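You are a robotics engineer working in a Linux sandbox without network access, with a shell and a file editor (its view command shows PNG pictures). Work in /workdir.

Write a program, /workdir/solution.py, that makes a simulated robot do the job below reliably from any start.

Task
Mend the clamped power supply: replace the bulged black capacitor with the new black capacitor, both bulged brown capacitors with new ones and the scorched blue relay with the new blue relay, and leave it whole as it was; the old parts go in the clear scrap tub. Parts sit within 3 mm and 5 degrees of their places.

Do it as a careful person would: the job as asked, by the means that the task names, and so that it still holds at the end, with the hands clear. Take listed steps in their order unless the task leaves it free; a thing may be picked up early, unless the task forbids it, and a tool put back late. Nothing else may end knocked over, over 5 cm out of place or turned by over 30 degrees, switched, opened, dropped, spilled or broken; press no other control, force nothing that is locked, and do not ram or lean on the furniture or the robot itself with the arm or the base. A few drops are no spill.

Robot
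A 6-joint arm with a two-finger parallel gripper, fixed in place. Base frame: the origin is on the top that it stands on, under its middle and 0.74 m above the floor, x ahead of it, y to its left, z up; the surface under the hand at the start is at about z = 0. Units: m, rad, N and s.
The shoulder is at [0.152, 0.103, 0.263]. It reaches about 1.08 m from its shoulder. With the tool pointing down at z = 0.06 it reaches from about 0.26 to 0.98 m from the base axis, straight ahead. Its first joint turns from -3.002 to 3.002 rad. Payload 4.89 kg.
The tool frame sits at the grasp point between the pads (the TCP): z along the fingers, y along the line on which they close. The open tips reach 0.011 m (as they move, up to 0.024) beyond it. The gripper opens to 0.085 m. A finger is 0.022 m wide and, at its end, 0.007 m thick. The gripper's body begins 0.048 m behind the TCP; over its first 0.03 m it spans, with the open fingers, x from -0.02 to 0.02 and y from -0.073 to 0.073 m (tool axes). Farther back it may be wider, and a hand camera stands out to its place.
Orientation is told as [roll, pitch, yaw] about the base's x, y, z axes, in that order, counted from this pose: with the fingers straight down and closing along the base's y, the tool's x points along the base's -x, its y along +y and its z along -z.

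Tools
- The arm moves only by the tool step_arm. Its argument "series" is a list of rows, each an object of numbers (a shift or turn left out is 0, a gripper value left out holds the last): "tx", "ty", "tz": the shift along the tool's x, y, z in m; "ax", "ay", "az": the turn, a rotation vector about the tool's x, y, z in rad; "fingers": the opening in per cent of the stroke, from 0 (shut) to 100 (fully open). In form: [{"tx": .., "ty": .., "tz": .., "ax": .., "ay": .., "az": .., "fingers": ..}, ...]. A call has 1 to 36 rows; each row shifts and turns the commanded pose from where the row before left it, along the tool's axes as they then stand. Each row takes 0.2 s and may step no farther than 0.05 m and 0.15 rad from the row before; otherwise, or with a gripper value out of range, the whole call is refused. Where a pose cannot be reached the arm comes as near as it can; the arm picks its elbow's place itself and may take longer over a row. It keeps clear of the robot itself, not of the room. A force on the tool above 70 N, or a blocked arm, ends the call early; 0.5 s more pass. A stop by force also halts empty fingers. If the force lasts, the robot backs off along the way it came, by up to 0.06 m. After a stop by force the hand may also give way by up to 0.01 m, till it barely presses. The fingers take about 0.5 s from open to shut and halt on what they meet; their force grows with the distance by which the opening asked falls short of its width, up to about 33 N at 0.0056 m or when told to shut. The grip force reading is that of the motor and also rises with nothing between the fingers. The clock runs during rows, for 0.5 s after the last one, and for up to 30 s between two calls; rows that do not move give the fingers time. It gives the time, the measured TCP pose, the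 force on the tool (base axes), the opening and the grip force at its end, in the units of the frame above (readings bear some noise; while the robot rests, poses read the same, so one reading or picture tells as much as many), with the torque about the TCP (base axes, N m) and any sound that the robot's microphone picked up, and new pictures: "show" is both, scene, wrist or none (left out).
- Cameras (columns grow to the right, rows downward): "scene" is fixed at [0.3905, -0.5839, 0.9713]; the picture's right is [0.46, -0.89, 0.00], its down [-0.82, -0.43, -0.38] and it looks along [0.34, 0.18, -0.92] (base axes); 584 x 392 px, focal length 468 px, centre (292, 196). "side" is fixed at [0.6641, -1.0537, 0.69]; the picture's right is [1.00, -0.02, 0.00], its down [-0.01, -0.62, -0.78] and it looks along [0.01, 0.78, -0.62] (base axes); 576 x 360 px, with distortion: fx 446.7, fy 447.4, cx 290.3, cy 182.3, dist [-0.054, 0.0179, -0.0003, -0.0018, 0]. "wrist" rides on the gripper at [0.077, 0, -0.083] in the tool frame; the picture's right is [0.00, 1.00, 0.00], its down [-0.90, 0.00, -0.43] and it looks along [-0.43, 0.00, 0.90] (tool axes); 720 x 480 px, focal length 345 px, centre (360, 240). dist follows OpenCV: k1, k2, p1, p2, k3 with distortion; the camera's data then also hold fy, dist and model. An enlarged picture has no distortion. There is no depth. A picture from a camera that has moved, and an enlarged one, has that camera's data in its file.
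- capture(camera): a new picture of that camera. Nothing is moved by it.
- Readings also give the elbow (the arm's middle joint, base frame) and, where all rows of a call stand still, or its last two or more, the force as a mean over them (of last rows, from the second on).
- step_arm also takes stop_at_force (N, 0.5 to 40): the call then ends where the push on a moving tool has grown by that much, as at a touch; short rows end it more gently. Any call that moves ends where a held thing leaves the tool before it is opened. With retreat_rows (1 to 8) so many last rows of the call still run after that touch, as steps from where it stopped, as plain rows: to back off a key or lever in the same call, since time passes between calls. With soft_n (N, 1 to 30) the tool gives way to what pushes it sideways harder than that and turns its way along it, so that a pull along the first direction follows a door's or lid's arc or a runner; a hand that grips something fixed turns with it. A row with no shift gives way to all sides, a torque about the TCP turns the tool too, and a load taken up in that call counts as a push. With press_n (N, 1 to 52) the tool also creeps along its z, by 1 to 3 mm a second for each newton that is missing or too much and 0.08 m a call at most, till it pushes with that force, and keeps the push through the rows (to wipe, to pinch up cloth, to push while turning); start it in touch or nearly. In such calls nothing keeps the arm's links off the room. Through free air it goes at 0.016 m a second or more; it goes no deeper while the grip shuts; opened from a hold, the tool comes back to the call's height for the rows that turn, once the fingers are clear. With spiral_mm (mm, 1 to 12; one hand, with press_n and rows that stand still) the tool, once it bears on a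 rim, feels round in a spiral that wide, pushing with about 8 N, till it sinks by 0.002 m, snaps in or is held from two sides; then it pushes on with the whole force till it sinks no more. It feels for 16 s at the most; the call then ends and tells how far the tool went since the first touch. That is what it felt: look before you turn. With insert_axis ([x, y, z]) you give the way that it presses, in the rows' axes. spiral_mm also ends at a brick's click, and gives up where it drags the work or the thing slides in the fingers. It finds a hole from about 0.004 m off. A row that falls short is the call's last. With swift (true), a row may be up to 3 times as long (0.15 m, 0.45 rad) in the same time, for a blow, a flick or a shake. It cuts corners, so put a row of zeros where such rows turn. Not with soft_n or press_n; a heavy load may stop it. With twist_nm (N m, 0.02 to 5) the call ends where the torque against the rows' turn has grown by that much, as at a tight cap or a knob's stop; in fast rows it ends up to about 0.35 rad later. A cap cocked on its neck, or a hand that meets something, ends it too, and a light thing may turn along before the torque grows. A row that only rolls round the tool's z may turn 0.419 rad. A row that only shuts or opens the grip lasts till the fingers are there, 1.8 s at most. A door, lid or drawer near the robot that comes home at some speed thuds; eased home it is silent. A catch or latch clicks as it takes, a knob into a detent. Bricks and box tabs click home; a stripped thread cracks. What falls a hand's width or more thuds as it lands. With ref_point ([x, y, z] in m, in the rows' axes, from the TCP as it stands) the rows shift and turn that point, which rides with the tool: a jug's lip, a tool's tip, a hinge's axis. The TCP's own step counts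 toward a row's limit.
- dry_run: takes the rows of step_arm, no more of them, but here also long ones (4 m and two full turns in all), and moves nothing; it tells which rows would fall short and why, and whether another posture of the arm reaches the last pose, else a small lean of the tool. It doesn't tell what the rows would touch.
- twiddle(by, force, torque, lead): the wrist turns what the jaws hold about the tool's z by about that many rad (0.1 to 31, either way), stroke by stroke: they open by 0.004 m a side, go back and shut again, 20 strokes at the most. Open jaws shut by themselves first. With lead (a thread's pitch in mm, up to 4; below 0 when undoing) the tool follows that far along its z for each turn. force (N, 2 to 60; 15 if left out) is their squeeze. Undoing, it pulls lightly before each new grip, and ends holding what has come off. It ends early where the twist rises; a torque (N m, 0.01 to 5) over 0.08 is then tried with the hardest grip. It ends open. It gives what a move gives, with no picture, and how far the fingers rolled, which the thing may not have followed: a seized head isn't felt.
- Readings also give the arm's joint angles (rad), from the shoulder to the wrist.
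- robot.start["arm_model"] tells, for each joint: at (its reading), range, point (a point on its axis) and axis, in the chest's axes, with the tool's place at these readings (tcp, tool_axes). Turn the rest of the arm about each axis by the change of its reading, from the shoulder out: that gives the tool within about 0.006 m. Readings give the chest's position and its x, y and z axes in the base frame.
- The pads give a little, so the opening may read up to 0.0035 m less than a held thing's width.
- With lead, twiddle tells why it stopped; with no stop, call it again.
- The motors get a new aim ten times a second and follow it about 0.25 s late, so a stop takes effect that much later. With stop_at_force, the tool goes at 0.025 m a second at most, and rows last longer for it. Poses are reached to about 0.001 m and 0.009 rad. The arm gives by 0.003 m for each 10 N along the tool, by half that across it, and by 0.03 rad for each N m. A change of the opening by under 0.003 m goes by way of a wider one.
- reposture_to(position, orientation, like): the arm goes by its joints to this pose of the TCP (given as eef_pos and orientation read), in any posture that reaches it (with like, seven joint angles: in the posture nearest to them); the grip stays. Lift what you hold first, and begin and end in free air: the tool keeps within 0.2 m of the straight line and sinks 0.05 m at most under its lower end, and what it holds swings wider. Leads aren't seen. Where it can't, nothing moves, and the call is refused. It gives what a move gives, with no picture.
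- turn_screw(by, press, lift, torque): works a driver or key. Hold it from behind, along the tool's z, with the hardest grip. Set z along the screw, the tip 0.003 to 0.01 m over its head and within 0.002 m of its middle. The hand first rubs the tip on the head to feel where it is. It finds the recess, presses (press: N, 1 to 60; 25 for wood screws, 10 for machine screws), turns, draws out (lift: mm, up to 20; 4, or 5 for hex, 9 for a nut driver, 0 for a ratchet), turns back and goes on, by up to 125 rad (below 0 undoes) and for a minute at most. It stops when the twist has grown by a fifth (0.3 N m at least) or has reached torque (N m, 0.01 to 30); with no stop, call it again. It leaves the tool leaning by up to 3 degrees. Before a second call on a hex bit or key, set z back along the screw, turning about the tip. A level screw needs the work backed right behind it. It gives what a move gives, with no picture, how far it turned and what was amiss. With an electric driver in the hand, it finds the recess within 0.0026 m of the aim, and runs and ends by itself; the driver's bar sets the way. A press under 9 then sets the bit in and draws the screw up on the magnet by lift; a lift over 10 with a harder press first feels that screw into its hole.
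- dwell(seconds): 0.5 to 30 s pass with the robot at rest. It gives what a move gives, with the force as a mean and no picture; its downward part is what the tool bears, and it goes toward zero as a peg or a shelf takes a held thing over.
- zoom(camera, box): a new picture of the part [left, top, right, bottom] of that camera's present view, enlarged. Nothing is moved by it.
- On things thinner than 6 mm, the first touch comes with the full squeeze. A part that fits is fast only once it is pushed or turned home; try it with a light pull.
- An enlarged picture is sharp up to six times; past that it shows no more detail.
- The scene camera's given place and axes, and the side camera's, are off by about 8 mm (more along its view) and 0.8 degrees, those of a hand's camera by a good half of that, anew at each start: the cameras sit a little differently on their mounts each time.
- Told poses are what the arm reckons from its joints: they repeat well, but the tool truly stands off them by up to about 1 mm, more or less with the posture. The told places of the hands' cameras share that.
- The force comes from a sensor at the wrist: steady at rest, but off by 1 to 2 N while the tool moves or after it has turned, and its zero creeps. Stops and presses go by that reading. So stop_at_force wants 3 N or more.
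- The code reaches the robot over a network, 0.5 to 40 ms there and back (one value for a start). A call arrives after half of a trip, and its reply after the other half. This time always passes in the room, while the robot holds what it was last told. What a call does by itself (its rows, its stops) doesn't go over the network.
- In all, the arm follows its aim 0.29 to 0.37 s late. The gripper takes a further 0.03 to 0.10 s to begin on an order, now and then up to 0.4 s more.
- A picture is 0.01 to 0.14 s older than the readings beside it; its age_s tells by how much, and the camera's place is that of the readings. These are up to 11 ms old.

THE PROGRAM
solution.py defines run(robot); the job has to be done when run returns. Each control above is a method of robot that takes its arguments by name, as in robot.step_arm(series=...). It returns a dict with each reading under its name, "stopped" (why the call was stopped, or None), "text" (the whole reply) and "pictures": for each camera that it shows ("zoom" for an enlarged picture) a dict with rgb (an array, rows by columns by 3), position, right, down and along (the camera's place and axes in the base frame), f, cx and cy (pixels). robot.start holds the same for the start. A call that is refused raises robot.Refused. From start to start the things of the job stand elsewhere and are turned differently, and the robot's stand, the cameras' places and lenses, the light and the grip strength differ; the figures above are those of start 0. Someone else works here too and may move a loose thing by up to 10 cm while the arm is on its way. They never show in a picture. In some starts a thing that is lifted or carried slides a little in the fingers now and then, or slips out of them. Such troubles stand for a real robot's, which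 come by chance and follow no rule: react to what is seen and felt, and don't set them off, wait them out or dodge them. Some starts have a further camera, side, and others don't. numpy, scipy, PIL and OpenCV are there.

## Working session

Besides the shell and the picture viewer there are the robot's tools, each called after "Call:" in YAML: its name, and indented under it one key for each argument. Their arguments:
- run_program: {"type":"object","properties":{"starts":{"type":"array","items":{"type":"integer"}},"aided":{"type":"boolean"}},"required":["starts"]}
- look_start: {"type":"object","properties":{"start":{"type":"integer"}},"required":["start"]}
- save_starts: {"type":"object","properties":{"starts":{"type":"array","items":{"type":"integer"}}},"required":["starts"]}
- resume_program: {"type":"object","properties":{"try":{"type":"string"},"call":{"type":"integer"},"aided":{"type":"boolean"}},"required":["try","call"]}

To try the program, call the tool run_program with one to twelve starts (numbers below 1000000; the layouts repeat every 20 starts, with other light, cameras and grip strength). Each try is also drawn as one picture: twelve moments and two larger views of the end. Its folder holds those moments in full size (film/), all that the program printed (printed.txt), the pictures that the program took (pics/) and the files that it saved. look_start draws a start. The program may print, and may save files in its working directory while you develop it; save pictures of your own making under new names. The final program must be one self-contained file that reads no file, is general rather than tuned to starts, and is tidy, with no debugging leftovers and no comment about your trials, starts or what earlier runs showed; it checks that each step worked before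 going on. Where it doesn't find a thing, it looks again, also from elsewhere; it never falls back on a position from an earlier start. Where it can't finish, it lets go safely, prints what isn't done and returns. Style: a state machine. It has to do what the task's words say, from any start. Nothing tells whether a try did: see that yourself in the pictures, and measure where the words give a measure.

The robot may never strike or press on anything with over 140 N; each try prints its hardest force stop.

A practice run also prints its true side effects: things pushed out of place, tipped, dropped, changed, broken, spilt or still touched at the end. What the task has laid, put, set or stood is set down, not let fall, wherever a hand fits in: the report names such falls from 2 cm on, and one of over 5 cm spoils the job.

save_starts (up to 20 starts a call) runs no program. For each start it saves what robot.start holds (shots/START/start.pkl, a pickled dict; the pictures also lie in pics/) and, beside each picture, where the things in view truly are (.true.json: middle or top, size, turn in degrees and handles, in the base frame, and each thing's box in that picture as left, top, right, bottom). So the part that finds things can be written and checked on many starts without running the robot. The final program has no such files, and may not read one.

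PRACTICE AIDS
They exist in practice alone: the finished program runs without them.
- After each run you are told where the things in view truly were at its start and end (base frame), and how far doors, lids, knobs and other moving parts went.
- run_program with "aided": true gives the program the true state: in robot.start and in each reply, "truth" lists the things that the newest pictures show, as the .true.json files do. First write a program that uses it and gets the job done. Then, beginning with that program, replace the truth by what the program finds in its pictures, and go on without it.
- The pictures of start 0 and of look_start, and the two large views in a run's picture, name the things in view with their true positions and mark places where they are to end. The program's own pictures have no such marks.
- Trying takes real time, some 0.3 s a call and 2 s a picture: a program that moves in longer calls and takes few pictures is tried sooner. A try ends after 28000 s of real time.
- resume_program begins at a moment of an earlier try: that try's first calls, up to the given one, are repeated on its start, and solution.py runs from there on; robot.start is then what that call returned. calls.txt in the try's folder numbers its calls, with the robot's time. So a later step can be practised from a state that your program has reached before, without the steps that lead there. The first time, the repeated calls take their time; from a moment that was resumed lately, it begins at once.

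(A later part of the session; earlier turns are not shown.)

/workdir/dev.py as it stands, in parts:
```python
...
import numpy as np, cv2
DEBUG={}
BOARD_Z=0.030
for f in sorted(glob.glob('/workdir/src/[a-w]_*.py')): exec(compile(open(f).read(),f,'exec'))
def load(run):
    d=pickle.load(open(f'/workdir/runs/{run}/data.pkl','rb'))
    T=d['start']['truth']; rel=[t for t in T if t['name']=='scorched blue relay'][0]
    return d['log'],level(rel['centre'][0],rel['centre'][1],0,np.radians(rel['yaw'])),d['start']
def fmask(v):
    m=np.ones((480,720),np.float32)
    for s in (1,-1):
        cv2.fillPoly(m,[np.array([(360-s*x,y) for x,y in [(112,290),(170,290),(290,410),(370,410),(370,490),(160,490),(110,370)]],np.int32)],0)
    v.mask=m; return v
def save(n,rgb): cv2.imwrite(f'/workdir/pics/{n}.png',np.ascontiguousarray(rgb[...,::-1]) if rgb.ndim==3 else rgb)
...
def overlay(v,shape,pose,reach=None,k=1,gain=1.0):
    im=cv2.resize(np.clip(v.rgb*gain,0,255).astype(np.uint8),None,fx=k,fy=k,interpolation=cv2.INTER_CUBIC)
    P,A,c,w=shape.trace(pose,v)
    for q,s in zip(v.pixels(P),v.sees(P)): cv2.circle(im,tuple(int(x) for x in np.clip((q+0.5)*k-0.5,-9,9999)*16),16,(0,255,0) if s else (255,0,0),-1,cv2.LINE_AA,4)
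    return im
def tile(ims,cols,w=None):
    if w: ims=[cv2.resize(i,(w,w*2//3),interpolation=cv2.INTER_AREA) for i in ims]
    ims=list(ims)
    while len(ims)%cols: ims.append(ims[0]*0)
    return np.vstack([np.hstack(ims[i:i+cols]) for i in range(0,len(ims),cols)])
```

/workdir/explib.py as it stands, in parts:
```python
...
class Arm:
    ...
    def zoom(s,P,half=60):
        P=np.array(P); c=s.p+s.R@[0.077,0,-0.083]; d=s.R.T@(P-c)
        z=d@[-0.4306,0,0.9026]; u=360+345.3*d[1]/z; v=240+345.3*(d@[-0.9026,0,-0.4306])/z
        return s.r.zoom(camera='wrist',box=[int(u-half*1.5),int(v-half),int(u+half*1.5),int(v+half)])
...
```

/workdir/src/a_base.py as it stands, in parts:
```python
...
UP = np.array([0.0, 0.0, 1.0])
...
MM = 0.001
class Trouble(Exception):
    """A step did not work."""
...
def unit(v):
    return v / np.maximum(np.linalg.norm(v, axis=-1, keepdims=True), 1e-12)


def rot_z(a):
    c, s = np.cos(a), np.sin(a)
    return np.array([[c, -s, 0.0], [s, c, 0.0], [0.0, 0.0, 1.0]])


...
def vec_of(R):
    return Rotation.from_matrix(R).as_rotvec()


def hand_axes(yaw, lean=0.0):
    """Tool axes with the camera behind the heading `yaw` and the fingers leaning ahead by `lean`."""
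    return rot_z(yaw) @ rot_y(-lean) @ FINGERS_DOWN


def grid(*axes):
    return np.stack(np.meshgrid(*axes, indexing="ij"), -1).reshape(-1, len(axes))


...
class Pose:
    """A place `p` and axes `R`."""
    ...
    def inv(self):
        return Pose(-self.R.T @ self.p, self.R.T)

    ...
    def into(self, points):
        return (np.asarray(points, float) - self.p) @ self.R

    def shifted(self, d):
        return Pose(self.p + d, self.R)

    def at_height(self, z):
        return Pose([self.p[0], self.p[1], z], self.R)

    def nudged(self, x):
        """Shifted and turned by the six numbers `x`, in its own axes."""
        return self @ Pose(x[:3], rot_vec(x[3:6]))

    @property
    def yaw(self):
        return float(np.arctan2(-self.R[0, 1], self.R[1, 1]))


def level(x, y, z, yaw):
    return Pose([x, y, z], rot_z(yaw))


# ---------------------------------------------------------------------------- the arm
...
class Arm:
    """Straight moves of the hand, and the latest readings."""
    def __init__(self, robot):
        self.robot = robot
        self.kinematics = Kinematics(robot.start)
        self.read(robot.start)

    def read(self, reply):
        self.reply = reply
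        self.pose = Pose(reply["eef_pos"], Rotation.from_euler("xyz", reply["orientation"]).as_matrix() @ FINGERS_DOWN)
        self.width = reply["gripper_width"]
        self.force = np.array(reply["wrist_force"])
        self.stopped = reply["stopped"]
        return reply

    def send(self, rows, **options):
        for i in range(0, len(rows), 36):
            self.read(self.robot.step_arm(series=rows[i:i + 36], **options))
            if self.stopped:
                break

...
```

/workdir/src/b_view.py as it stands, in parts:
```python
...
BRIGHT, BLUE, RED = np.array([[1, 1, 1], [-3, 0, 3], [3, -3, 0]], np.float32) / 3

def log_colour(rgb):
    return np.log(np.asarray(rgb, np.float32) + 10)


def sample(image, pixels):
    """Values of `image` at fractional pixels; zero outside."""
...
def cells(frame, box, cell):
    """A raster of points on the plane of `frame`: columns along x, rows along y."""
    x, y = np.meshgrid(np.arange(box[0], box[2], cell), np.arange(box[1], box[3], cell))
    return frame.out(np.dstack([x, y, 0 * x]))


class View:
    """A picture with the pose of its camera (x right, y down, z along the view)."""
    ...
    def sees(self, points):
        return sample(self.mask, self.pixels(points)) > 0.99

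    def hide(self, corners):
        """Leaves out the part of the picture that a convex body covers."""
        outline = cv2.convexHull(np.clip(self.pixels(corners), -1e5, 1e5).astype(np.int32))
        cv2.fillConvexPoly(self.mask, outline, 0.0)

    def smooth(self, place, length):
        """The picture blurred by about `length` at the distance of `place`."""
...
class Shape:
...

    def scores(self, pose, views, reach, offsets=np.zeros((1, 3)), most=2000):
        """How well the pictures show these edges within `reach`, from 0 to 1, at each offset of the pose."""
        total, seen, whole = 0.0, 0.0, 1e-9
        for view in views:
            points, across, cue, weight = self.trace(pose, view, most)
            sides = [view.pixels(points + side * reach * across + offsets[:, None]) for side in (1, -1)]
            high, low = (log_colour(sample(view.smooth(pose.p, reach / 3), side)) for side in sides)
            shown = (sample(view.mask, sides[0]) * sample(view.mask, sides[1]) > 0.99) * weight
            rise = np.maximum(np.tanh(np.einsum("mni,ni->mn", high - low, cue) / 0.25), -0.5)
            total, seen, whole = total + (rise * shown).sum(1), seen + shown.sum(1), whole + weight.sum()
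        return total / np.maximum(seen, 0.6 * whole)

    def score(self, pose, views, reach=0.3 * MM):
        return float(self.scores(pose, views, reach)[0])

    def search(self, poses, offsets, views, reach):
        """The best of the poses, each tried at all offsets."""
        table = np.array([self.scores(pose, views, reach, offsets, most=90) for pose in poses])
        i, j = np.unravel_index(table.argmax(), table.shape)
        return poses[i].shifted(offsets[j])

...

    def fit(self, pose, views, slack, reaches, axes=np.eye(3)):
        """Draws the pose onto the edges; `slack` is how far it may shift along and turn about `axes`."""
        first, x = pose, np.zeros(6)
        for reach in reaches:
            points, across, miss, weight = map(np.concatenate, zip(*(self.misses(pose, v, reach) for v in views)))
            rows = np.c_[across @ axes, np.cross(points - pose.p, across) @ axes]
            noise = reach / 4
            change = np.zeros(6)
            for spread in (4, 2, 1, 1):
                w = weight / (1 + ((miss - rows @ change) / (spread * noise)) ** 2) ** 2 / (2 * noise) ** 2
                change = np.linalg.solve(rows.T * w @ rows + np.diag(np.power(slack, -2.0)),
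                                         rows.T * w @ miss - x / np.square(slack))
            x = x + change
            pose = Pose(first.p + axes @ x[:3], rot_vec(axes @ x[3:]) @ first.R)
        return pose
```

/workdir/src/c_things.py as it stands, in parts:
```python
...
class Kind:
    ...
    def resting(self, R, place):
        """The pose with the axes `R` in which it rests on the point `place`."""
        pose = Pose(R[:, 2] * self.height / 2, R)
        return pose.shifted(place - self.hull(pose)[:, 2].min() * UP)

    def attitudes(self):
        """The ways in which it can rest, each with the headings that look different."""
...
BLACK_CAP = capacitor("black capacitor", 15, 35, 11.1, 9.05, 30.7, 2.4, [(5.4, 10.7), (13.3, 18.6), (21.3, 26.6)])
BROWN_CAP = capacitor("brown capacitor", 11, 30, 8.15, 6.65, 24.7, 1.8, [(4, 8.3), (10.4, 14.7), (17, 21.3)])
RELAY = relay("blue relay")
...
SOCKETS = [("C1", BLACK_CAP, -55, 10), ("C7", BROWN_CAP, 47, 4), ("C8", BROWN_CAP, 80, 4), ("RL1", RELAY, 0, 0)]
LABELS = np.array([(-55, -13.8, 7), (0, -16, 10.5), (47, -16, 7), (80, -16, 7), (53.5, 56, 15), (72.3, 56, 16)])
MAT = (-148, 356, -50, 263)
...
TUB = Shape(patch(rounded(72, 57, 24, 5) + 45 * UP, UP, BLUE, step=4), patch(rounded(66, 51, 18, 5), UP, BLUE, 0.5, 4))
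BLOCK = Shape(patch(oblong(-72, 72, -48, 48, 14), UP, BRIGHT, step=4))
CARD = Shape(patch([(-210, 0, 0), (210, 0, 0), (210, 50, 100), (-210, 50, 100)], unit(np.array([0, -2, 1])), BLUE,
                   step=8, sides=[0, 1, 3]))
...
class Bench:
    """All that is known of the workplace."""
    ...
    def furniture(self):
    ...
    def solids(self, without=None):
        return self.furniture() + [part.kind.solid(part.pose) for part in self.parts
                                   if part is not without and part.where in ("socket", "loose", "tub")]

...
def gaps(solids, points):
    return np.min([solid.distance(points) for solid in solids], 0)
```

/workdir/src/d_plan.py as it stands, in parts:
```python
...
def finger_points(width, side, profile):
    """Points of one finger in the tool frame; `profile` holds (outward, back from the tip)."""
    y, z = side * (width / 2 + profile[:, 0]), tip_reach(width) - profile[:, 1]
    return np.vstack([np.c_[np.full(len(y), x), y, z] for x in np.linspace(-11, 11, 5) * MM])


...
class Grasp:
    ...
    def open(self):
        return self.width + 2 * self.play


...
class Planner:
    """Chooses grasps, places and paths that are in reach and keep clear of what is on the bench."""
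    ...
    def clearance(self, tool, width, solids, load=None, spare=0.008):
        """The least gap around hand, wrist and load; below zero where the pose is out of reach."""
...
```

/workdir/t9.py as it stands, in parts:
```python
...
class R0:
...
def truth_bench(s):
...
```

```bash
cd /workdir; cat > src/e_sight.py <<'E'


# ---------------------------------------------------------------------------- finding things

def square(span, step):
    line = np.arange(-round(span / step), round(span / step) + 1) * step
    return grid(line, line, [0.0])


def turned(pose, degrees):
    return [Pose(pose.p, rot_z(np.radians(a)) @ pose.R) for a in degrees]


def find_flat(shape, pose, views, span, turn):
    """The pose and score of a large thing that stands within `span` and `turn` degrees of `pose`."""
    while span > 3 * MM:
        step, angle = max(span / 12, 2 * MM), min(max(turn / 4, 1.0), 8.0)
        pose = shape.search(turned(pose, np.arange(-turn, turn + 0.1, angle)), square(span, step), views, 1.2 * step)
        span, turn = 1.5 * step, angle
    pose = shape.fit(pose, views, [0.01, 0.01, 1e-5, 1e-4, 1e-4, 0.05], [4 * MM, 3 * MM])
    return pose, shape.score(pose, views, 3 * MM)


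def find_station(view):
    """The pose and score of the station, found by its red mat and blue jaws."""
    points = cells(Pose(), (-1.2, -1.2, 1.2, 1.2), 8 * MM)
    red = log_colour(sample(view.rgb, view.pixels(points))) @ RED
    seen = view.sees(points)
    if not seen.any():
        return None, 0.0
    density = cv2.GaussianBlur(np.maximum(red - np.median(red[seen]) - 0.15, 0) * seen, (0, 0), 12)
    middle = points[np.unravel_index(density.argmax(), density.shape)]
    found = []
    for yaw in np.radians(np.arange(0, 360, 45)):
        pose = level(*middle, yaw) @ Pose(-np.array([MAT[0] + MAT[1], MAT[2] + MAT[3], 0]) / 2 * MM)
        found.append(find_flat(STATION, pose, [view], 0.17, 24))
    return max(found, key=lambda pair: pair[1])


def read_labels(view, station):
    """The pixels at which the picture shows the board's printed labels, by their number."""
    cell, box, span = 0.2 * MM, np.array([-90, -45, 115, 85]) * MM, 80
    points = cells(station.shifted(BOARD_Z * UP), box, cell)
    plan = sample(view.rgb.mean(2, dtype=np.float32), view.pixels(points)) + 5
    paper = cv2.morphologyEx(plan, cv2.MORPH_CLOSE, np.ones((11, 11)))
    ink = np.maximum(0.8 - plan / paper, 0)
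    fault = np.maximum(np.abs(np.log(paper / cv2.blur(paper, (41, 41)))), 1.0 - view.sees(points))
    places = np.round((LABELS[:, :2] * MM - box[:2]) / cell).astype(int)
    widths = np.round(LABELS[:, 2] * MM / cell / 2).astype(int)
    answers = []
    for (x, y), w in zip(places, widths):
        inside, around = (cv2.boxFilter(ink, -1, (2 * (w + m) + 1, 2 * (12 + m) + 1), normalize=False) for m in (2, 9))
        answer = np.minimum((inside - 3 * (around - inside)) / (w * 50), 0.12)
        answers.append(np.maximum(answer, 0)[y - span:y + span + 1, x - span:x + span + 1])
    agreed = sum(cv2.dilate(answer, np.ones((11, 11))) for answer in answers)
    agreed = cv2.GaussianBlur(agreed, (0, 0), 3)
    shift = np.array(np.unravel_index(agreed.argmax(), agreed.shape)[::-1]) - span
    found = {}
    for i, (place, w) in enumerate(zip(places + shift, widths)):
        place, size = place.astype(float), (2 * int(w) + 13, 35)
        for _ in range(6):
            moments = cv2.moments(cv2.getRectSubPix(ink, size, tuple(place)))
            place += np.array([moments["m10"], moments["m01"]]) / (moments["m00"] + 1e-9) - (np.array(size) - 1) / 2
        if moments["m00"] > 1.5 * w and cv2.getRectSubPix(fault.astype(np.float32), size, tuple(place)).max() < 0.3:
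            found[i] = view.pixels(station.out([*(box[:2] + place * cell), BOARD_Z]))
    return found


def solve_mount(views, sightings, station):
    """The camera's correction and the station's pose that make all sightings of the labels agree."""
    labels = np.c_[LABELS[:, :2] * MM, np.full(len(LABELS), BOARD_Z)]

    def misses(x):
        places, errors = (station @ level(*x[6:])).out(labels), []
        for view, found in zip(views, sightings):
            view.pose = view.told.nudged(x)
            scale = np.linalg.norm(view.pose.p - station.p) / view.f[0] / MM
            errors += [(view.pixels(places[i]) - pixel) * scale for i, pixel in found.items()]
        return np.concatenate(errors)

    x = np.zeros(10)
    for spread in (2.0, 0.1):
        x = least_squares(lambda x: np.r_[misses(x), x], x, x_scale=MM, loss="cauchy", f_scale=spread).x
    return Pose().nudged(x), station @ level(*x[6:]), float(np.percentile(np.abs(misses(x)), 80)) * MM


def odd_places(views, bench):
    """Places on the open bench that look like neither wood nor mat, the oddest first."""
    cell, box = 2 * MM, np.array(WORK_AREA)[[0, 2, 1, 3]] * MM
    points = cells(bench.station.shifted(12 * MM * UP), box, cell)
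    total, count = 0.0, 0.0
    for view in views:
        ray = points - view.pose.p
        ground = points - ray * 12 * MM / ray[..., 2:]
        steep = -ray[..., 2] / np.linalg.norm(ray, axis=-1)
        free = view.sees(points) & (steep > 0.6) & ~shaded(view, bench, box, cell, points.shape[:2])
        colour = log_colour(sample(view.smooth(view.pose.p + 0.3 * UP, MM), view.pixels(points)))
        colour = colour @ np.c_[BRIGHT / 0.45, BLUE / 0.3, RED / 0.25]
        x, y = np.moveaxis(bench.station.into(ground)[..., :2] / MM, -1, 0)
        mat = (MAT[0] < x) & (x < MAT[1]) & (MAT[2] < y) & (y < MAT[3])
        odd = np.minimum(*(strangeness(colour, free & region) for region in (mat, ~mat)))
        weight = free * steep ** 4
        total, count = total + weight * np.minimum(odd, 1.5), count + weight
    odd = cv2.GaussianBlur((total / (count + 0.05)).astype(np.float32), (0, 0), 2.5)
    peaks = np.argwhere((odd == cv2.dilate(odd, np.ones((11, 11)))) & (odd > 0.5))
    return [points[i, j] - 12 * MM * UP for i, j in sorted(peaks, key=lambda ij: -odd[tuple(ij)])]


def shaded(view, bench, box, cell, size):
    """The cells of a raster just above the bench that the furniture hides from this view."""
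    mask, eye = np.zeros(size, np.uint8), bench.station.into(view.pose.p)
    for solid in bench.furniture():
        corners = bench.station.into(solid.corners())
        spread = (eye[2] - 12 * MM) / (eye[2] - np.minimum(corners[:, 2:], 0.065))
        outline = (eye[:2] + (corners[:, :2] - eye[:2]) * spread - box[:2]) / cell
        cv2.fillConvexPoly(mask, cv2.convexHull(np.round(outline).astype(np.int32)), 1)
    return cv2.dilate(mask, np.ones((3, 3))) > 0


def strangeness(colour, region):
    """How far each cell's colour is from the usual colour of the region around it."""
    if region.sum() < 200:
        return np.full(region.shape, 9.0)
    usual = np.median(colour[region], 0)
    weight = (region & (np.linalg.norm((colour - usual) * [0.5, 1, 1], axis=-1) < 0.8)).astype(np.float32)
    local = (cv2.blur(colour * weight[..., None], (45, 45)) + 0.01 * usual) / (cv2.blur(weight, (45, 45))[..., None] + 0.01)
    return np.linalg.norm(colour - local, axis=-1)


def polish(kind, pose, views, slack, axes=np.eye(3)):
    """Draws a part's pose onto the pictures, first by its body and then by its print."""
    first = pose
    pose = kind.body.fit(pose, views, slack, [2.5 * MM, 1.5 * MM, MM], axes)
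    if kind.round:
        spins = [rot_z(a) for a in np.radians(np.arange(0, 360, 4))]
        merit = [kind.marks.evidence(pose @ Pose(R=spin), views, 0.8 * MM) for spin in spins]
        spin = Pose(R=spins[int(np.argmax(merit))])
        first, pose = first @ spin, pose @ spin
    return kind.whole.fit(pose, views, slack, [MM, 0.6 * MM, 0.4 * MM, 0.4 * MM], axes, first)


def resting_slack(pose, bench):
    """How far a resting part may be from the height and tilt that were assumed for it."""
    if bench.ground(pose.p[None])[0, 2] > bench.station.p[2] + 5 * MM:
        return [0.01, 0.01, 4 * MM, 0.2, 0.2, 0.3]
    return [0.01, 0.01, 0.3 * MM, 0.01, 0.01, 0.3] if pose.R[2, 2] > 0.9 else [0.01, 0.01, MM, 0.06, 0.06, 0.3]


def recognise(views, place, span, kinds, bench):
    """The kind and pose of a part that is not yet known and rests near `place`, or None."""
    spots = bench.ground(place + square(span, 2 * MM))
    known = [part.kind.solid(part.pose) for part in bench.parts if part.where in ("socket", "loose", "tub")]
    spots = spots[gaps(known, spots + 12 * MM * UP) > 5 * MM] if known else spots
    best, most = None, 0.0
    for kind in kinds if len(spots) else []:
        for R, headings in kind.attitudes():
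            poses = [kind.resting(rot_z(heading) @ R, place) for heading in headings]
            pose = kind.body.search(poses, spots - place, views, 1.5 * MM)
            if kind.body.score(pose, views, 1.5 * MM) < 0.3:
                continue
            pose = polish(kind, pose, views, resting_slack(pose, bench))
            evidence = kind.whole.evidence(pose, views)
            LOG('hyp', kind.name, R[2].round(1), round(evidence), round(kind.whole.score(pose, views), 2))
            if evidence > most and kind.whole.score(pose, views) > SEEN:
                best, most = (kind, pose), evidence
    return best


def follow(kind, pose, views, span, bench):
    """The pose of a resting part that should be within `span` of `pose`, or None if it is not there."""
    middle = Pose(kind.middle(pose), pose.R)
    angles = [0] if kind.round and abs(pose.R[2, 2]) > 0.9 else range(-20, 21, 5)
    poses = [turn @ middle.inv() @ pose for turn in turned(middle, angles)]
    pose = kind.body.search(poses, square(span, 1.5 * MM), views, 1.2 * MM)
    pose = polish(kind, pose, views, resting_slack(pose, bench))
    LOG('follow', kind.name, round(kind.whole.score(pose, views), 2))
    return pose if kind.whole.score(pose, views) > SEEN else None


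def spoilt(kind, pose, views):
    """Whether the part's top is bulged or scorched; None where no picture shows it."""
    drops = []
    for view in views:
        hurt, sound = pose.out(kind.hurt), pose.out(kind.sound)
        if unit(view.pose.p - pose.p) @ pose.R[:, 2] > 0.55 and view.sees(np.vstack([hurt, sound])).mean() > 0.8:
            blue = [np.median(log_colour(sample(view.rgb, view.pixels(points))) @ BLUE) for points in (hurt, sound)]
            drops.append(blue[1] - blue[0])
    LOG('spoilt', kind.name, np.round(drops, 2))
    return bool(np.mean(drops) > 0.35) if drops else None


class Eye:
    """The camera on the hand."""

    def __init__(self, robot, arm):
        self.robot, self.arm = robot, arm
        self.lens = View(robot.start["pictures"]["wrist"])
        self.told_mount = arm.pose.inv() @ self.lens.told
        self.correction = Pose()

    @property
    def mount(self):
        return self.told_mount @ self.correction

    def snap(self, points=None):
        """A picture with the fingers masked out, enlarged onto `points` if they are given."""
        if points is None:
            picture = self.robot.capture(camera="wrist")["pictures"]["wrist"]
        else:
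            picture = self.robot.zoom(camera="wrist", box=self.frame(points))["pictures"]["zoom"]
        view = View(picture, self.correction)
        self.arm.anchor(view.told.p - self.arm.pose.R @ self.told_mount.p)
        for side in (1, -1):
            for profile in (FINGER[:5], np.vstack([FINGER[[0, 4, 5, 6]], [(0, 0.07), (0.036, 0.07)]])):
                points = finger_points(self.arm.width, side, profile)
                view.hide(self.arm.pose.out((points[:, None] + 1.2 * MM * grid(*[[-1, 1]] * 3)).reshape(-1, 3)))
        return view

    def frame(self, points):
        """A box of the picture's own proportions around these points."""
        self.lens.pose = self.arm.pose @ self.mount
        pixels, size = self.lens.pixels(points), self.lens.size
        low, high = np.clip(pixels.min(0), 0, size), np.clip(pixels.max(0), 0, size)
        steps = np.gcd(*size)
        extent = size // steps * int(np.ceil(steps * np.clip(((high - low) / size).max(), 1 / 6, 1)))
        corner = np.clip(np.round((low + high - extent) / 2), 0, size - extent)
        return [int(v) for v in (*corner, *(corner + extent))]

    def calibrate(self, views, tools, sightings, station):
        """Learns how the camera sits on the hand, and returns the station's exact pose."""
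        if sum(len(found) >= 3 for found in sightings) < 4:
            raise Trouble("the board's labels cannot be read")
        correction, station, error = solve_mount(views, sightings, station)
        LOG('calib', correction.p * 1e3, vec_of(correction.R) * 1e3, error * 1e3, [len(f) for f in sightings])
        if error > 0.3 * MM:
            raise Trouble("the pictures of the board do not agree")
        rows = np.vstack([np.c_[tool.R, np.eye(3)] for tool in tools])
        offsets = np.concatenate([view.told.p - tool.p for view, tool in zip(views, tools)])
        turn = Rotation.from_matrix([tool.R.T @ view.told.R for view, tool in zip(views, tools)]).mean()
        self.told_mount = Pose(np.linalg.lstsq(rows, offsets, rcond=None)[0][:3], turn.as_matrix())
        self.correction = correction
        return station
E
python - <<'E'
s=open('/workdir/src/b_view.py').read()
s=s.replace('''    def scores(self, pose, views, reach, offsets=np.zeros((1, 3)), most=2000):
        """How well the pictures show these edges within `reach`, from 0 to 1, at each offset of the pose."""
''','''    def scores(self, pose, views, reach, offsets=np.zeros((1, 3)), most=2000):
        """How well the pictures show the edges within `reach`, up to 1, and how much edge was looked at.

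        Both are given for each offset of the pose.
        """
''')
s=s.replace('''        return total / np.maximum(seen, 0.6 * whole)

    def score(self, pose, views, reach=0.3 * MM):
        return float(self.scores(pose, views, reach)[0])
''','''        return total / np.maximum(seen, 0.6 * whole), seen

    def score(self, pose, views, reach=0.3 * MM):
        return float(self.scores(pose, views, reach)[0][0])

    def evidence(self, pose, views, reach=0.3 * MM):
        """Grows with each edge that is shown and shrinks with each that is not."""
        score, seen = self.scores(pose, views, reach)
        return float((score[0] - 0.4) * seen[0])
''')
s=s.replace("self.scores(pose, views, reach, offsets, most=90) for","self.scores(pose, views, reach, offsets, most=90)[0] for")
s=s.replace('''    def fit(self, pose, views, slack, reaches, axes=np.eye(3)):
        """Draws the pose onto the edges; `slack` is how far it may shift along and turn about `axes`."""
        first, x = pose, np.zeros(6)
''','''    def fit(self, pose, views, slack, reaches, axes=np.eye(3), first=None):
        """Draws the pose onto the edges; `slack` is how far from `first` it may go along and about `axes`."""
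        first = first or pose
        x = np.r_[(pose.p - first.p) @ axes, vec_of(pose.R @ first.R.T) @ axes]
''')
s=s.replace("** 2) ** 2 / (2 * noise) ** 2","** 2) ** 2 / (9 * noise) ** 2")
s=s.replace('''

def log_colour''','''SEEN = 0.55


def log_colour''',1)
open('/workdir/src/b_view.py','w').write(s)
s=open('/workdir/src/a_base.py').read()
s=s.replace('''        self.read(robot.start)
''','''        self.offset = np.zeros(3)
        self.read(robot.start)
''')
s=s.replace('''        self.pose = Pose(reply["eef_pos"], Rot''','''        self.told = Pose(reply["eef_pos"], Rot''')
s=s.replace('''    def send(self''','''    @property
    def pose(self):
        return self.told.shifted(self.offset)

    def anchor(self, p):
        """Ties the readings to the place `p` that the hand camera gives for the tool."""
        self.offset = p - self.told.p

    def send(self''')
open('/workdir/src/a_base.py','w').write(s)
s=open('/workdir/dev.py').read()
s=s.replace("DEBUG={}","DEBUG={}\nVERB=[0]\ndef LOG(*a):\n    if VERB[0]: print(*a)")
open('/workdir/dev.py','w').write(s)
E
cat > t8.py <<'E'
from dev import *
log,S,st=load('007_start39'); log3,S3,st3=load('006_start3')
p,R,x=pickle.load(open('/tmp/S39.pkl','rb')); S1=Pose(p,R); corr=Pose().nudged(x)
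V=[View(l['pic'],corr) for l in log if l['tag'] in('cal','empty')]
got={i:[] for i in range(6)}
for v in V:
    t0=time.time(); f=read_labels(v,S1); print(list(f),round(time.time()-t0,2))
    for i,px in f.items():
        r=np.r_[(px-v.centre)/v.f,1]@v.pose.R.T; q=v.pose.p+r*(S1.p[2]+0.03-v.pose.p[2])/r[2]; got[i].append(S1.into(q)[:2]*1e3)
for i in got: print(i,np.median(got[i],0),np.std(got[i],0),len(got[i]))
for s in range(20):
    st=pickle.load(open(f'shots/{s}/start.pkl','rb')); T=json.load(open(f'shots/{s}/pics/000_scene.true.json'))['things']; rel=[t for t in T if t['name']=='scorched blue relay'][0]
    out=''
    for cam,pic in st['pictures'].items():
        t0=time.time(); P,sc=find_station(View(pic))
        out+=f" {cam} {np.round((P.p-rel['centre'])[:2]*1e3)} {np.degrees(P.yaw)-rel['yaw']:.1f} sc{sc:.2f} {time.time()-t0:.0f}s"
    print(s,out,flush=True)
E
python t8.py
```

```text
[0, 1, 2, 4, 5] 0.18
[0, 1, 2, 4] 0.1
[0, 1, 2, 3, 4, 5] 0.1
[0, 1, 2, 4, 5] 0.1
[1, 2, 3, 4, 5] 0.1
[1, 2, 3, 4, 5] 0.1
[0, 1, 2, 3, 4] 0.1
[0, 1, 2, 4, 5] 0.1
[0, 1, 2, 4] 0.1
[0, 1, 2, 3, 4, 5] 0.09
[0, 1, 2, 4, 5] 0.1
[1, 2, 3, 4, 5] 0.1
[1, 2, 3, 4, 5] 0.1
[0, 1, 2, 3, 4] 0.1
0 [-55.2956 -13.7837] [0.1192 0.0738] 10
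1 [ -0.7433 -15.9272] [0.1069 0.0987] 14
2 [ 46.6865 -15.7821] [0.0983 0.1   ] 14
3 [ 80.0677 -16.0102] [0.1318 0.1001] 8
4 [53.8109 56.2718] [0.1128 0.1071] 14
5 [71.454  56.2331] [0.1262 0.1072] 10
0  scene [-7. 16.] 0.5 sc0.81 1s wrist [-2. -2.] -0.1 sc0.81 1s side [-2.  0.] -0.1 sc0.63 1s
1  scene [12. 13.] 0.4 sc0.79 1s wrist [7. 3.] 0.6 sc0.82 1s side [ 5. -9.] 0.3 sc0.67 1s
2  scene [  6. -10.] 0.2 sc0.75 1s wrist [-3.  1.] -0.0 sc0.59 1s side [-1. -2.] 0.1 sc0.48 1s
3  scene [11.  1.] 0.2 sc0.71 1s wrist [-4. -2.] 0.3 sc0.67 1s side [-6. 14.] -0.3 sc0.62 1s
4  scene [10. -9.] -0.2 sc0.80 1s wrist [-4.  1.] -0.3 sc0.79 1s side [-6. -6.] -0.2 sc0.66 1s
5  scene [-11.   6.] 0.2 sc0.71 1s wrist [5. 0.] 0.0 sc0.64 1s side [ 2. 10.] -0.0 sc0.48 1s
6  scene [-5. -6.] 0.1 sc0.72 1s wrist [ 1. 10.] -0.4 sc0.42 1s side [ -4. -28.] 0.8 sc0.51 1s
7  scene [-11.  -1.] 0.4 sc0.91 1s wrist [ 2. -2.] -0.1 sc0.65 1s side [ 5. -5.] 0.2 sc0.65 1s
8  scene [-7.  6.] 0.7 sc0.84 1s wrist [-3.  4.] 0.5 sc0.58 1s side [-1. -4.] 0.0 sc0.68 1s
9  scene [15.  2.] 0.2 sc0.68 1s wrist [1. 5.] 0.0 sc0.72 1s side [12. -9.] -0.1 sc0.55 1s
10  scene [-14.  -2.] -0.6 sc0.82 1s wrist [-8. -3.] -0.2 sc0.61 1s side [-1. -9.] 0.1 sc0.60 1s
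11  scene [ 2. -1.] -0.2 sc0.77 1s wrist [3. 3.] -0.2 sc0.77 1s side [-6.  6.] 0.3 sc0.71 1s
12  scene [-11.  12.] 0.4 sc0.87 1s wrist [ 4. -5.] 0.5 sc0.31 1s side [ -1. -14.] 1.0 sc0.69 1s
13  scene [-15. -13.] -0.4 sc0.69 1s wrist [-5.  0.] 0.1 sc0.49 1s side [1. 5.] -0.1 sc0.70 1s
14  scene [7. 0.] -0.6 sc0.85 1s wrist [0. 0.] -0.1 sc0.60 1s side [5. 5.] -0.0 sc0.64 1s
15  scene [-3. -3.] -0.1 sc0.75 1s wrist [-2.  1.] -0.3 sc0.70 1s side [ 3. -9.] 0.1 sc0.58 1s
16  scene [10.  7.] -0.0 sc0.72 1s wrist [ 2. -0.] 0.2 sc0.52 1s side [  6. -16.] -0.3 sc0.50 1s
17  scene [-9.  4.] 1.2 sc0.86 1s wrist [ 3. -4.] 0.4 sc0.54 1s side [-6.  2.] -0.1 sc0.65 1s
18  scene [12. -1.] 0.8 sc0.74 1s wrist [2. 8.] 0.2 sc0.69 1s side [-2.  6.] 0.2 sc0.65 1s
19  scene [  1. -16.] 0.2 sc0.73 1s wrist [-1. -1.] -0.0 sc0.45 1s side [14. -4.] 0.1 sc0.52 1s
```

```bash
cd /workdir; python - <<'E'
s=open('src/c_things.py').read()
a=s.index('LABELS = '); b=s.index('MAT = ')
s=s[:a]+'''LABELS = np.array([(-55.30, -13.78, 7), (-0.74, -15.93, 10.5), (46.69, -15.78, 7), (80.07, -16.01, 7),
                   (53.81, 56.27, 15), (71.45, 56.23, 16)])
'''+s[b:]
open('src/c_things.py','w').write(s)
E
cat > t8.py <<'E'
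from dev import *
VERB[0]=1
log,S,st=load('007_start39'); log3,S3,st3=load('006_start3')
p,R,x=pickle.load(open('/tmp/S39.pkl','rb')); S1=Pose(p,R); print(x*1e3)
obs,ref=pickle.load(open('/tmp/obs.pkl','rb'))
for tag in('cal','empty'):
    V=[View(l['pic']) for l in log if l['tag']==tag]
    S0=S@level(0.004,-0.005,0,0.01)
    F=[read_labels(v,S0) for v in V]
    c,S2,e=solve_mount(V,F,S0); print(tag,[len(f) for f in F],c.p*1e3,vec_of(c.R)*1e3,e*1e3,S1.into(S2.p)*1e3,(S2.yaw-S1.yaw)*1e3)
    VV=[View(l['pic'],c) for l in log if l['tag'] in('empty','foot')]
    H={}
    for i,k,px in obs:
        v=VV[i]; r=np.r_[(px-v.centre)/v.f,1]@v.pose.R.T; q=v.pose.p+r*(S2.p[2]+0.03-v.pose.p[2])/r[2]; H.setdefault(int(k),[]).append(S2.into(q)[:2]*1e3)
    print([(np.mean(H[k],0).round(2).tolist(),np.std(H[k],0).max().round(2).item()) for k in sorted(H)])
c3=Pose().nudged(np.array([-0.88,-1.57,-4.85,-7.79,-2.22,-0.96])/1000)
V=[fmask(View(l['pic'],c3)) for l in log3 if l['tag']=='survey']
B=Bench(S3)
for n,sh,P,span,turn in(('tub',TUB,(.25,.163),.12,30),('block',BLOCK,(.25,.018),.12,30),('card',CARD,(.1,.29),.18,16)):
    t0=time.time(); q,sc=find_flat(sh,S3@level(*P,0,0),V,span,turn); print(n,S3.into(q.p)*1e3,np.degrees(q.yaw-S3.yaw),sc,time.time()-t0); setattr(B,n,q)
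t0=time.time(); pl=odd_places(V,B); print([np.round(S3.into(q)*1e3)[:2].tolist() for q in pl],time.time()-t0)
N=[l for l in log3 if l['tag'].startswith('near')]; ims=[]
for k in range(4):
    W=[View(l['pic'],c3) for l in N[3*k:3*k+3]][1:]
    q=max(pl,key=lambda q:-np.linalg.norm(W[0].pixels(q)-[360,240]))
    t0=time.time(); r=recognise(W,q,0.014,[BLACK_CAP,BROWN_CAP,RELAY],B); print(N[3*k]['tag'],r and (r[0].name,S3.into(r[0].middle(r[1]))*1e3,r[1].R[2],np.degrees(r[1].yaw),spoilt(*r,W)),time.time()-t0)
    if r: ims+=[overlay(v,r[0].whole,r[1]) for v in W]
save('a',tile(ims,4,480))
E
python t8.py
```

```text
[-0.5719 -3.0681  6.8191 -0.0353 -1.2528  6.2416 -0.207 ]
cal [5, 4, 6, 5, 5, 5, 5] [-0.585  -2.977   6.9254] [ 0.1661  0.6125 -4.2977] 0.10908667348930043 [-0.0513 -0.0558 -0.0815] 10.667939778483237
[([-59.88, 7.68], 0.0), ([-59.87, 14.27], 0.0), ([-49.84, 10.95], 0.0), ([-10.67, -4.37], 0.0), ([-10.64, 5.2], 0.0), ([6.1, 0.15], 0.15), ([12.1, 0.14], 0.16), ([42.09, 0.74], 0.13), ([42.11, 7.34], 0.13), ([52.1, 4.02], 0.13), ([75.1, 0.61], 0.2), ([75.11, 7.21], 0.21), ([85.16, 3.82], 0.22)]
empty [5, 4, 6, 5, 5, 5, 5] [-0.3016 -3.0189  6.6723] [ 0.0158 -2.4447  7.2283] 0.0957133468650294 [0.0166 0.0513 0.0957] -1.307908293662896
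[([-60.18, 6.64], 0.0), ([-60.17, 13.24], 0.0), ([-50.14, 9.92], 0.0), ([-10.84, -4.75], 0.0), ([-10.81, 4.83], 0.0), ([6.08, 0.14], 0.06), ([12.08, 0.14], 0.07), ([42.05, 0.75], 0.08), ([42.06, 7.36], 0.08), ([52.06, 4.04], 0.07), ([75.06, 0.68], 0.06), ([75.07, 7.28], 0.07), ([85.07, 3.96], 0.07)]
tub [252.1408 163.5871   0.    ] -0.013711469208718933 0.4908095103330146 0.590501070022583
block [251.7023  18.549    0.0001] 0.09565410028268295 0.9857444689467965 0.5005838871002197
card [159.4461 266.6624   0.    ] 8.416166822105522 0.4642130170687927 0.8138785362243652
[[-24.0, -62.0], [52.0, -90.0], [372.0, 118.0], [166.0, -116.0], [198.0, -300.0], [222.0, -300.0], [38.0, -300.0], [378.0, -300.0], [332.0, -300.0], [414.0, -300.0], [272.0, -300.0], [298.0, -300.0], [-176.0, -300.0], [-148.0, -300.0], [-110.0, -300.0], [126.0, -300.0], [-84.0, -300.0], [486.0, -300.0], [-48.0, -300.0]] 0.25824928283691406
hyp black capacitor [-1.  0.  0.] 25 0.54
hyp black capacitor [-0.  0. -1.] -31 0.18
hyp brown capacitor [0. 0. 1.] -71 0.14
hyp brown capacitor [-1.  0.  0.] -5 0.36
hyp brown capacitor [-0.  0. -1.] -18 0.19
hyp blue relay [0. 0. 1.] -118 0.14
hyp blue relay [-1.  0.  0.] -44 0.16
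hyp blue relay [-0.  1.  0.] -20 0.31
hyp blue relay [1. 0. 0.] -40 0.18
hyp blue relay [ 0. -1.  0.] -12 0.35
hyp blue relay [-0.  0. -1.] -31 0.24
near new black capacitor None 2.144758939743042
hyp black capacitor [-1.  0.  0.] -33 0.14
hyp black capacitor [-0.  0. -1.] -27 0.17
hyp brown capacitor [0. 0. 1.] 23 0.49
hyp brown capacitor [-1.  0.  0.] -25 0.15
hyp brown capacitor [-0.  0. -1.] -18 0.2
hyp blue relay [-1.  0.  0.] -45 0.2
hyp blue relay [-0.  1.  0.] -35 0.24
hyp blue relay [1. 0. 0.] -90 0.1
hyp blue relay [ 0. -1.  0.] -35 0.24
near new brown capacitor None 1.9954860210418701
hyp black capacitor [0. 0. 1.] -100 0.1
hyp black capacitor [-1.  0.  0.] -40 0.14
hyp black capacitor [-0.  0. -1.] -30 0.14
hyp brown capacitor [0. 0. 1.] 101 0.81
hyp brown capacitor [-1.  0.  0.] -33 0.17
hyp brown capacitor [-0.  0. -1.] -23 0.13
hyp blue relay [0. 0. 1.] -101 0.18
hyp blue relay [-0.  0. -1.] -57 0.12
spoilt brown capacitor [-0.01 -0.  ]
near new brown capacitor ('brown capacitor', array([ 164.2518, -116.6098,   21.0437]), array([-0.0002,  0.0002,  1.    ]), np.float64(82.10314208336905), False) 1.9168050289154053
hyp brown capacitor [0. 0. 1.] -88 0.07
hyp brown capacitor [-1.  0.  0.] -34 0.13
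hyp blue relay [0. 0. 1.] 213 0.86
hyp blue relay [-1.  0.  0.] 37 0.6
hyp blue relay [-0.  1.  0.] -3 0.39
hyp blue relay [1. 0. 0.] 37 0.6
hyp blue relay [ 0. -1.  0.] -3 0.39
hyp blue relay [-0.  0. -1.] -16 0.32
spoilt blue relay [ 0.51 -0.03]
near new blue relay ('blue relay', array([ 52.5221, -90.6489,  16.9491]), array([ 0.0006, -0.0008,  1.    ]), np.float64(-100.5763511435264), False) 1.8938384056091309
```

View /workdir/pics/a.png

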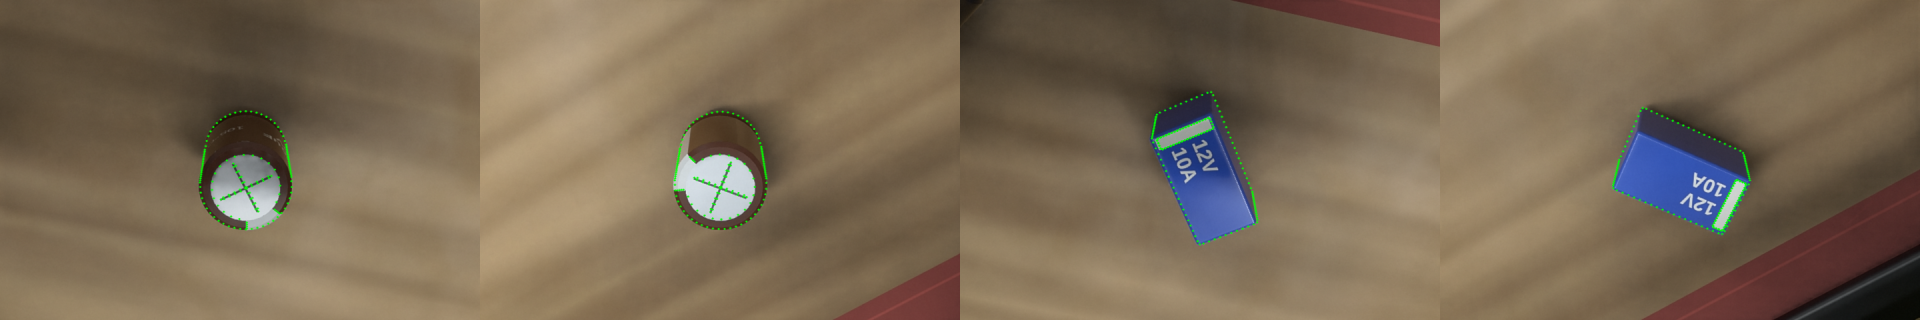

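```bash
cd /workdir; cat > t8.py <<'E'
from dev import *
import t9
st=pickle.load(open('shots/8/start.pkl','rb')); arm=Arm(t9.R0(st)); eye=Eye(None,arm); M=eye.mount
labels=np.c_[LABELS[:,:2]*MM,np.full(6,BOARD_Z)]
rng=np.random.default_rng(0)
def campose(S,turn,lean,x,y,z):
    R=hand_axes(S.yaw+turn,lean); return Pose(S.out(np.array([x,y,z])*MM),R@M.R)
def design(D):
    for s in (8,3,13):
        B=t9.truth_bench(s); S=B.station; P=Planner(arm,B); cams=[campose(S,*d) for d in D]
        print('clear',[round(P.clearance(c@M.inv(),0.085,B.solids())*1e3) for c in cams])
    vis=[]
    for c in cams:
        v=View(st['pictures']['wrist']); v.pose=c; fmask(v); L=S.out(labels)
        ok=[i for i in range(6) if v.sees(L[i]+square(0.008,0.008)).all() and gaps(B.solids(),(L[i]+square(0.002,0.002)[:,None]+np.linspace(0.03,0.3,30)[:,None]*(c.p-L[i])).reshape(-1,3)).min()>0]
        vis.append(ok); px=v.pixels(L); print(ok,px.min(0).round(),px.max(0).round())
    out=[]
    for k in range(25):
        V=[];F=[]
        for c,ok in zip(cams,vis):
            v=View(st['pictures']['wrist']); v.pose=c; F.append({i:v.pixels(S.out(labels[i]+np.r_[rng.normal(0,.04e-3,2),0])) for i in ok})
            v.told=c.nudged(np.r_[rng.normal(0,0.07e-3,3),rng.normal(0,0.3e-3,3)]); V.append(v)
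        c,S2,e=solve_mount(V,F,S); out.append(np.r_[c.p,vec_of(c.R),S.into(S2.p),S2.yaw-S.yaw,e]*1e3)
    print(np.sqrt(np.mean(np.square(out),0)).round(2))
design([(0,-0.3,-20,-120,240),(0,0,-130,0,200),(0,-0.7,40,-10,240),(1.57,-0.3,-110,-50,230),(1.57,0.1,130,-110,220),(-1.57,-0.6,10,-10,210),(2.7,-0.1,100,-50,250)])
design([(0,0,-120,0,190),(0,-0.7,40,-70,230),(-1.57,-0.55,-70,0,220),(1.57,-0.3,-100,-50,210),(1.57,0.15,120,-120,200),(2.8,-0.1,120,-20,220)])
E
python t8.py
```

```text
Traceback (most recent call last):
  File "/workdir/t8.py", line 3, in <module>
    st=pickle.load(open('shots/8/start.pkl','rb')); arm=Arm(t9.R0(st)); eye=Eye(None,arm); M=eye.mount
                                                                            ~~~^^^^^^^^^^
  File "/workdir/src/e_sight.py", line 197, in __init__
    self.lens = View(robot.start["pictures"]["wrist"])
                     ^^^^^^^^^^^
AttributeError: 'NoneType' object has no attribute 'start'
```

```bash
cd /workdir; sed -i 's/Eye(None,arm)/Eye(arm.robot,arm)/' t8.py; python t8.py
```

```text
clear [124, 106, 112, 114, 133, 30, 148]
clear [124, 55, 112, 48, 133, 30, 124]
clear [124, 106, 112, 114, 133, 30, 148]
[0, 1, 4, 5] [521. 129.] [637. 347.]
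[0, 1, 2, 3, 5] [333. 230.] [443. 405.]
[0, 1, 2, 3] [348. 181.] [476. 404.]
[0, 1, 2, 3, 5] [ 35. 248.] [266. 364.]
[0, 1, 2, 3, 5] [440. 211.] [660. 301.]
[1, 2, 4, 5] [232. 171.] [496. 306.]
[0, 1, 2, 3, 4, 5] [234. 171.] [404. 336.]
[0.13 0.2  0.22 0.92 0.53 0.43 0.06 0.05 0.22 0.44 0.11]
clear [96, 102, 41, 29, 117, 118]
clear [59, 102, -1000, 29, 117, 118]
clear [96, 102, 41, 29, 117, 118]
[0, 1, 2, 3, 5] [331. 219.] [448. 408.]
[0, 1, 3] [448. 174.] [594. 408.]
[0, 3, 4, 5] [386. 177.] [635. 307.]
[0, 1, 2, 3, 5] [ 19. 255.] [275. 382.]
[0, 1, 2, 3, 4, 5] [428. 224.] [661. 313.]
[0, 1, 2, 3, 4, 5] [264. 191.] [437. 377.]
[0.13 0.12 0.23 0.58 0.55 0.52 0.05 0.05 0.19 0.61 0.1 ]
```

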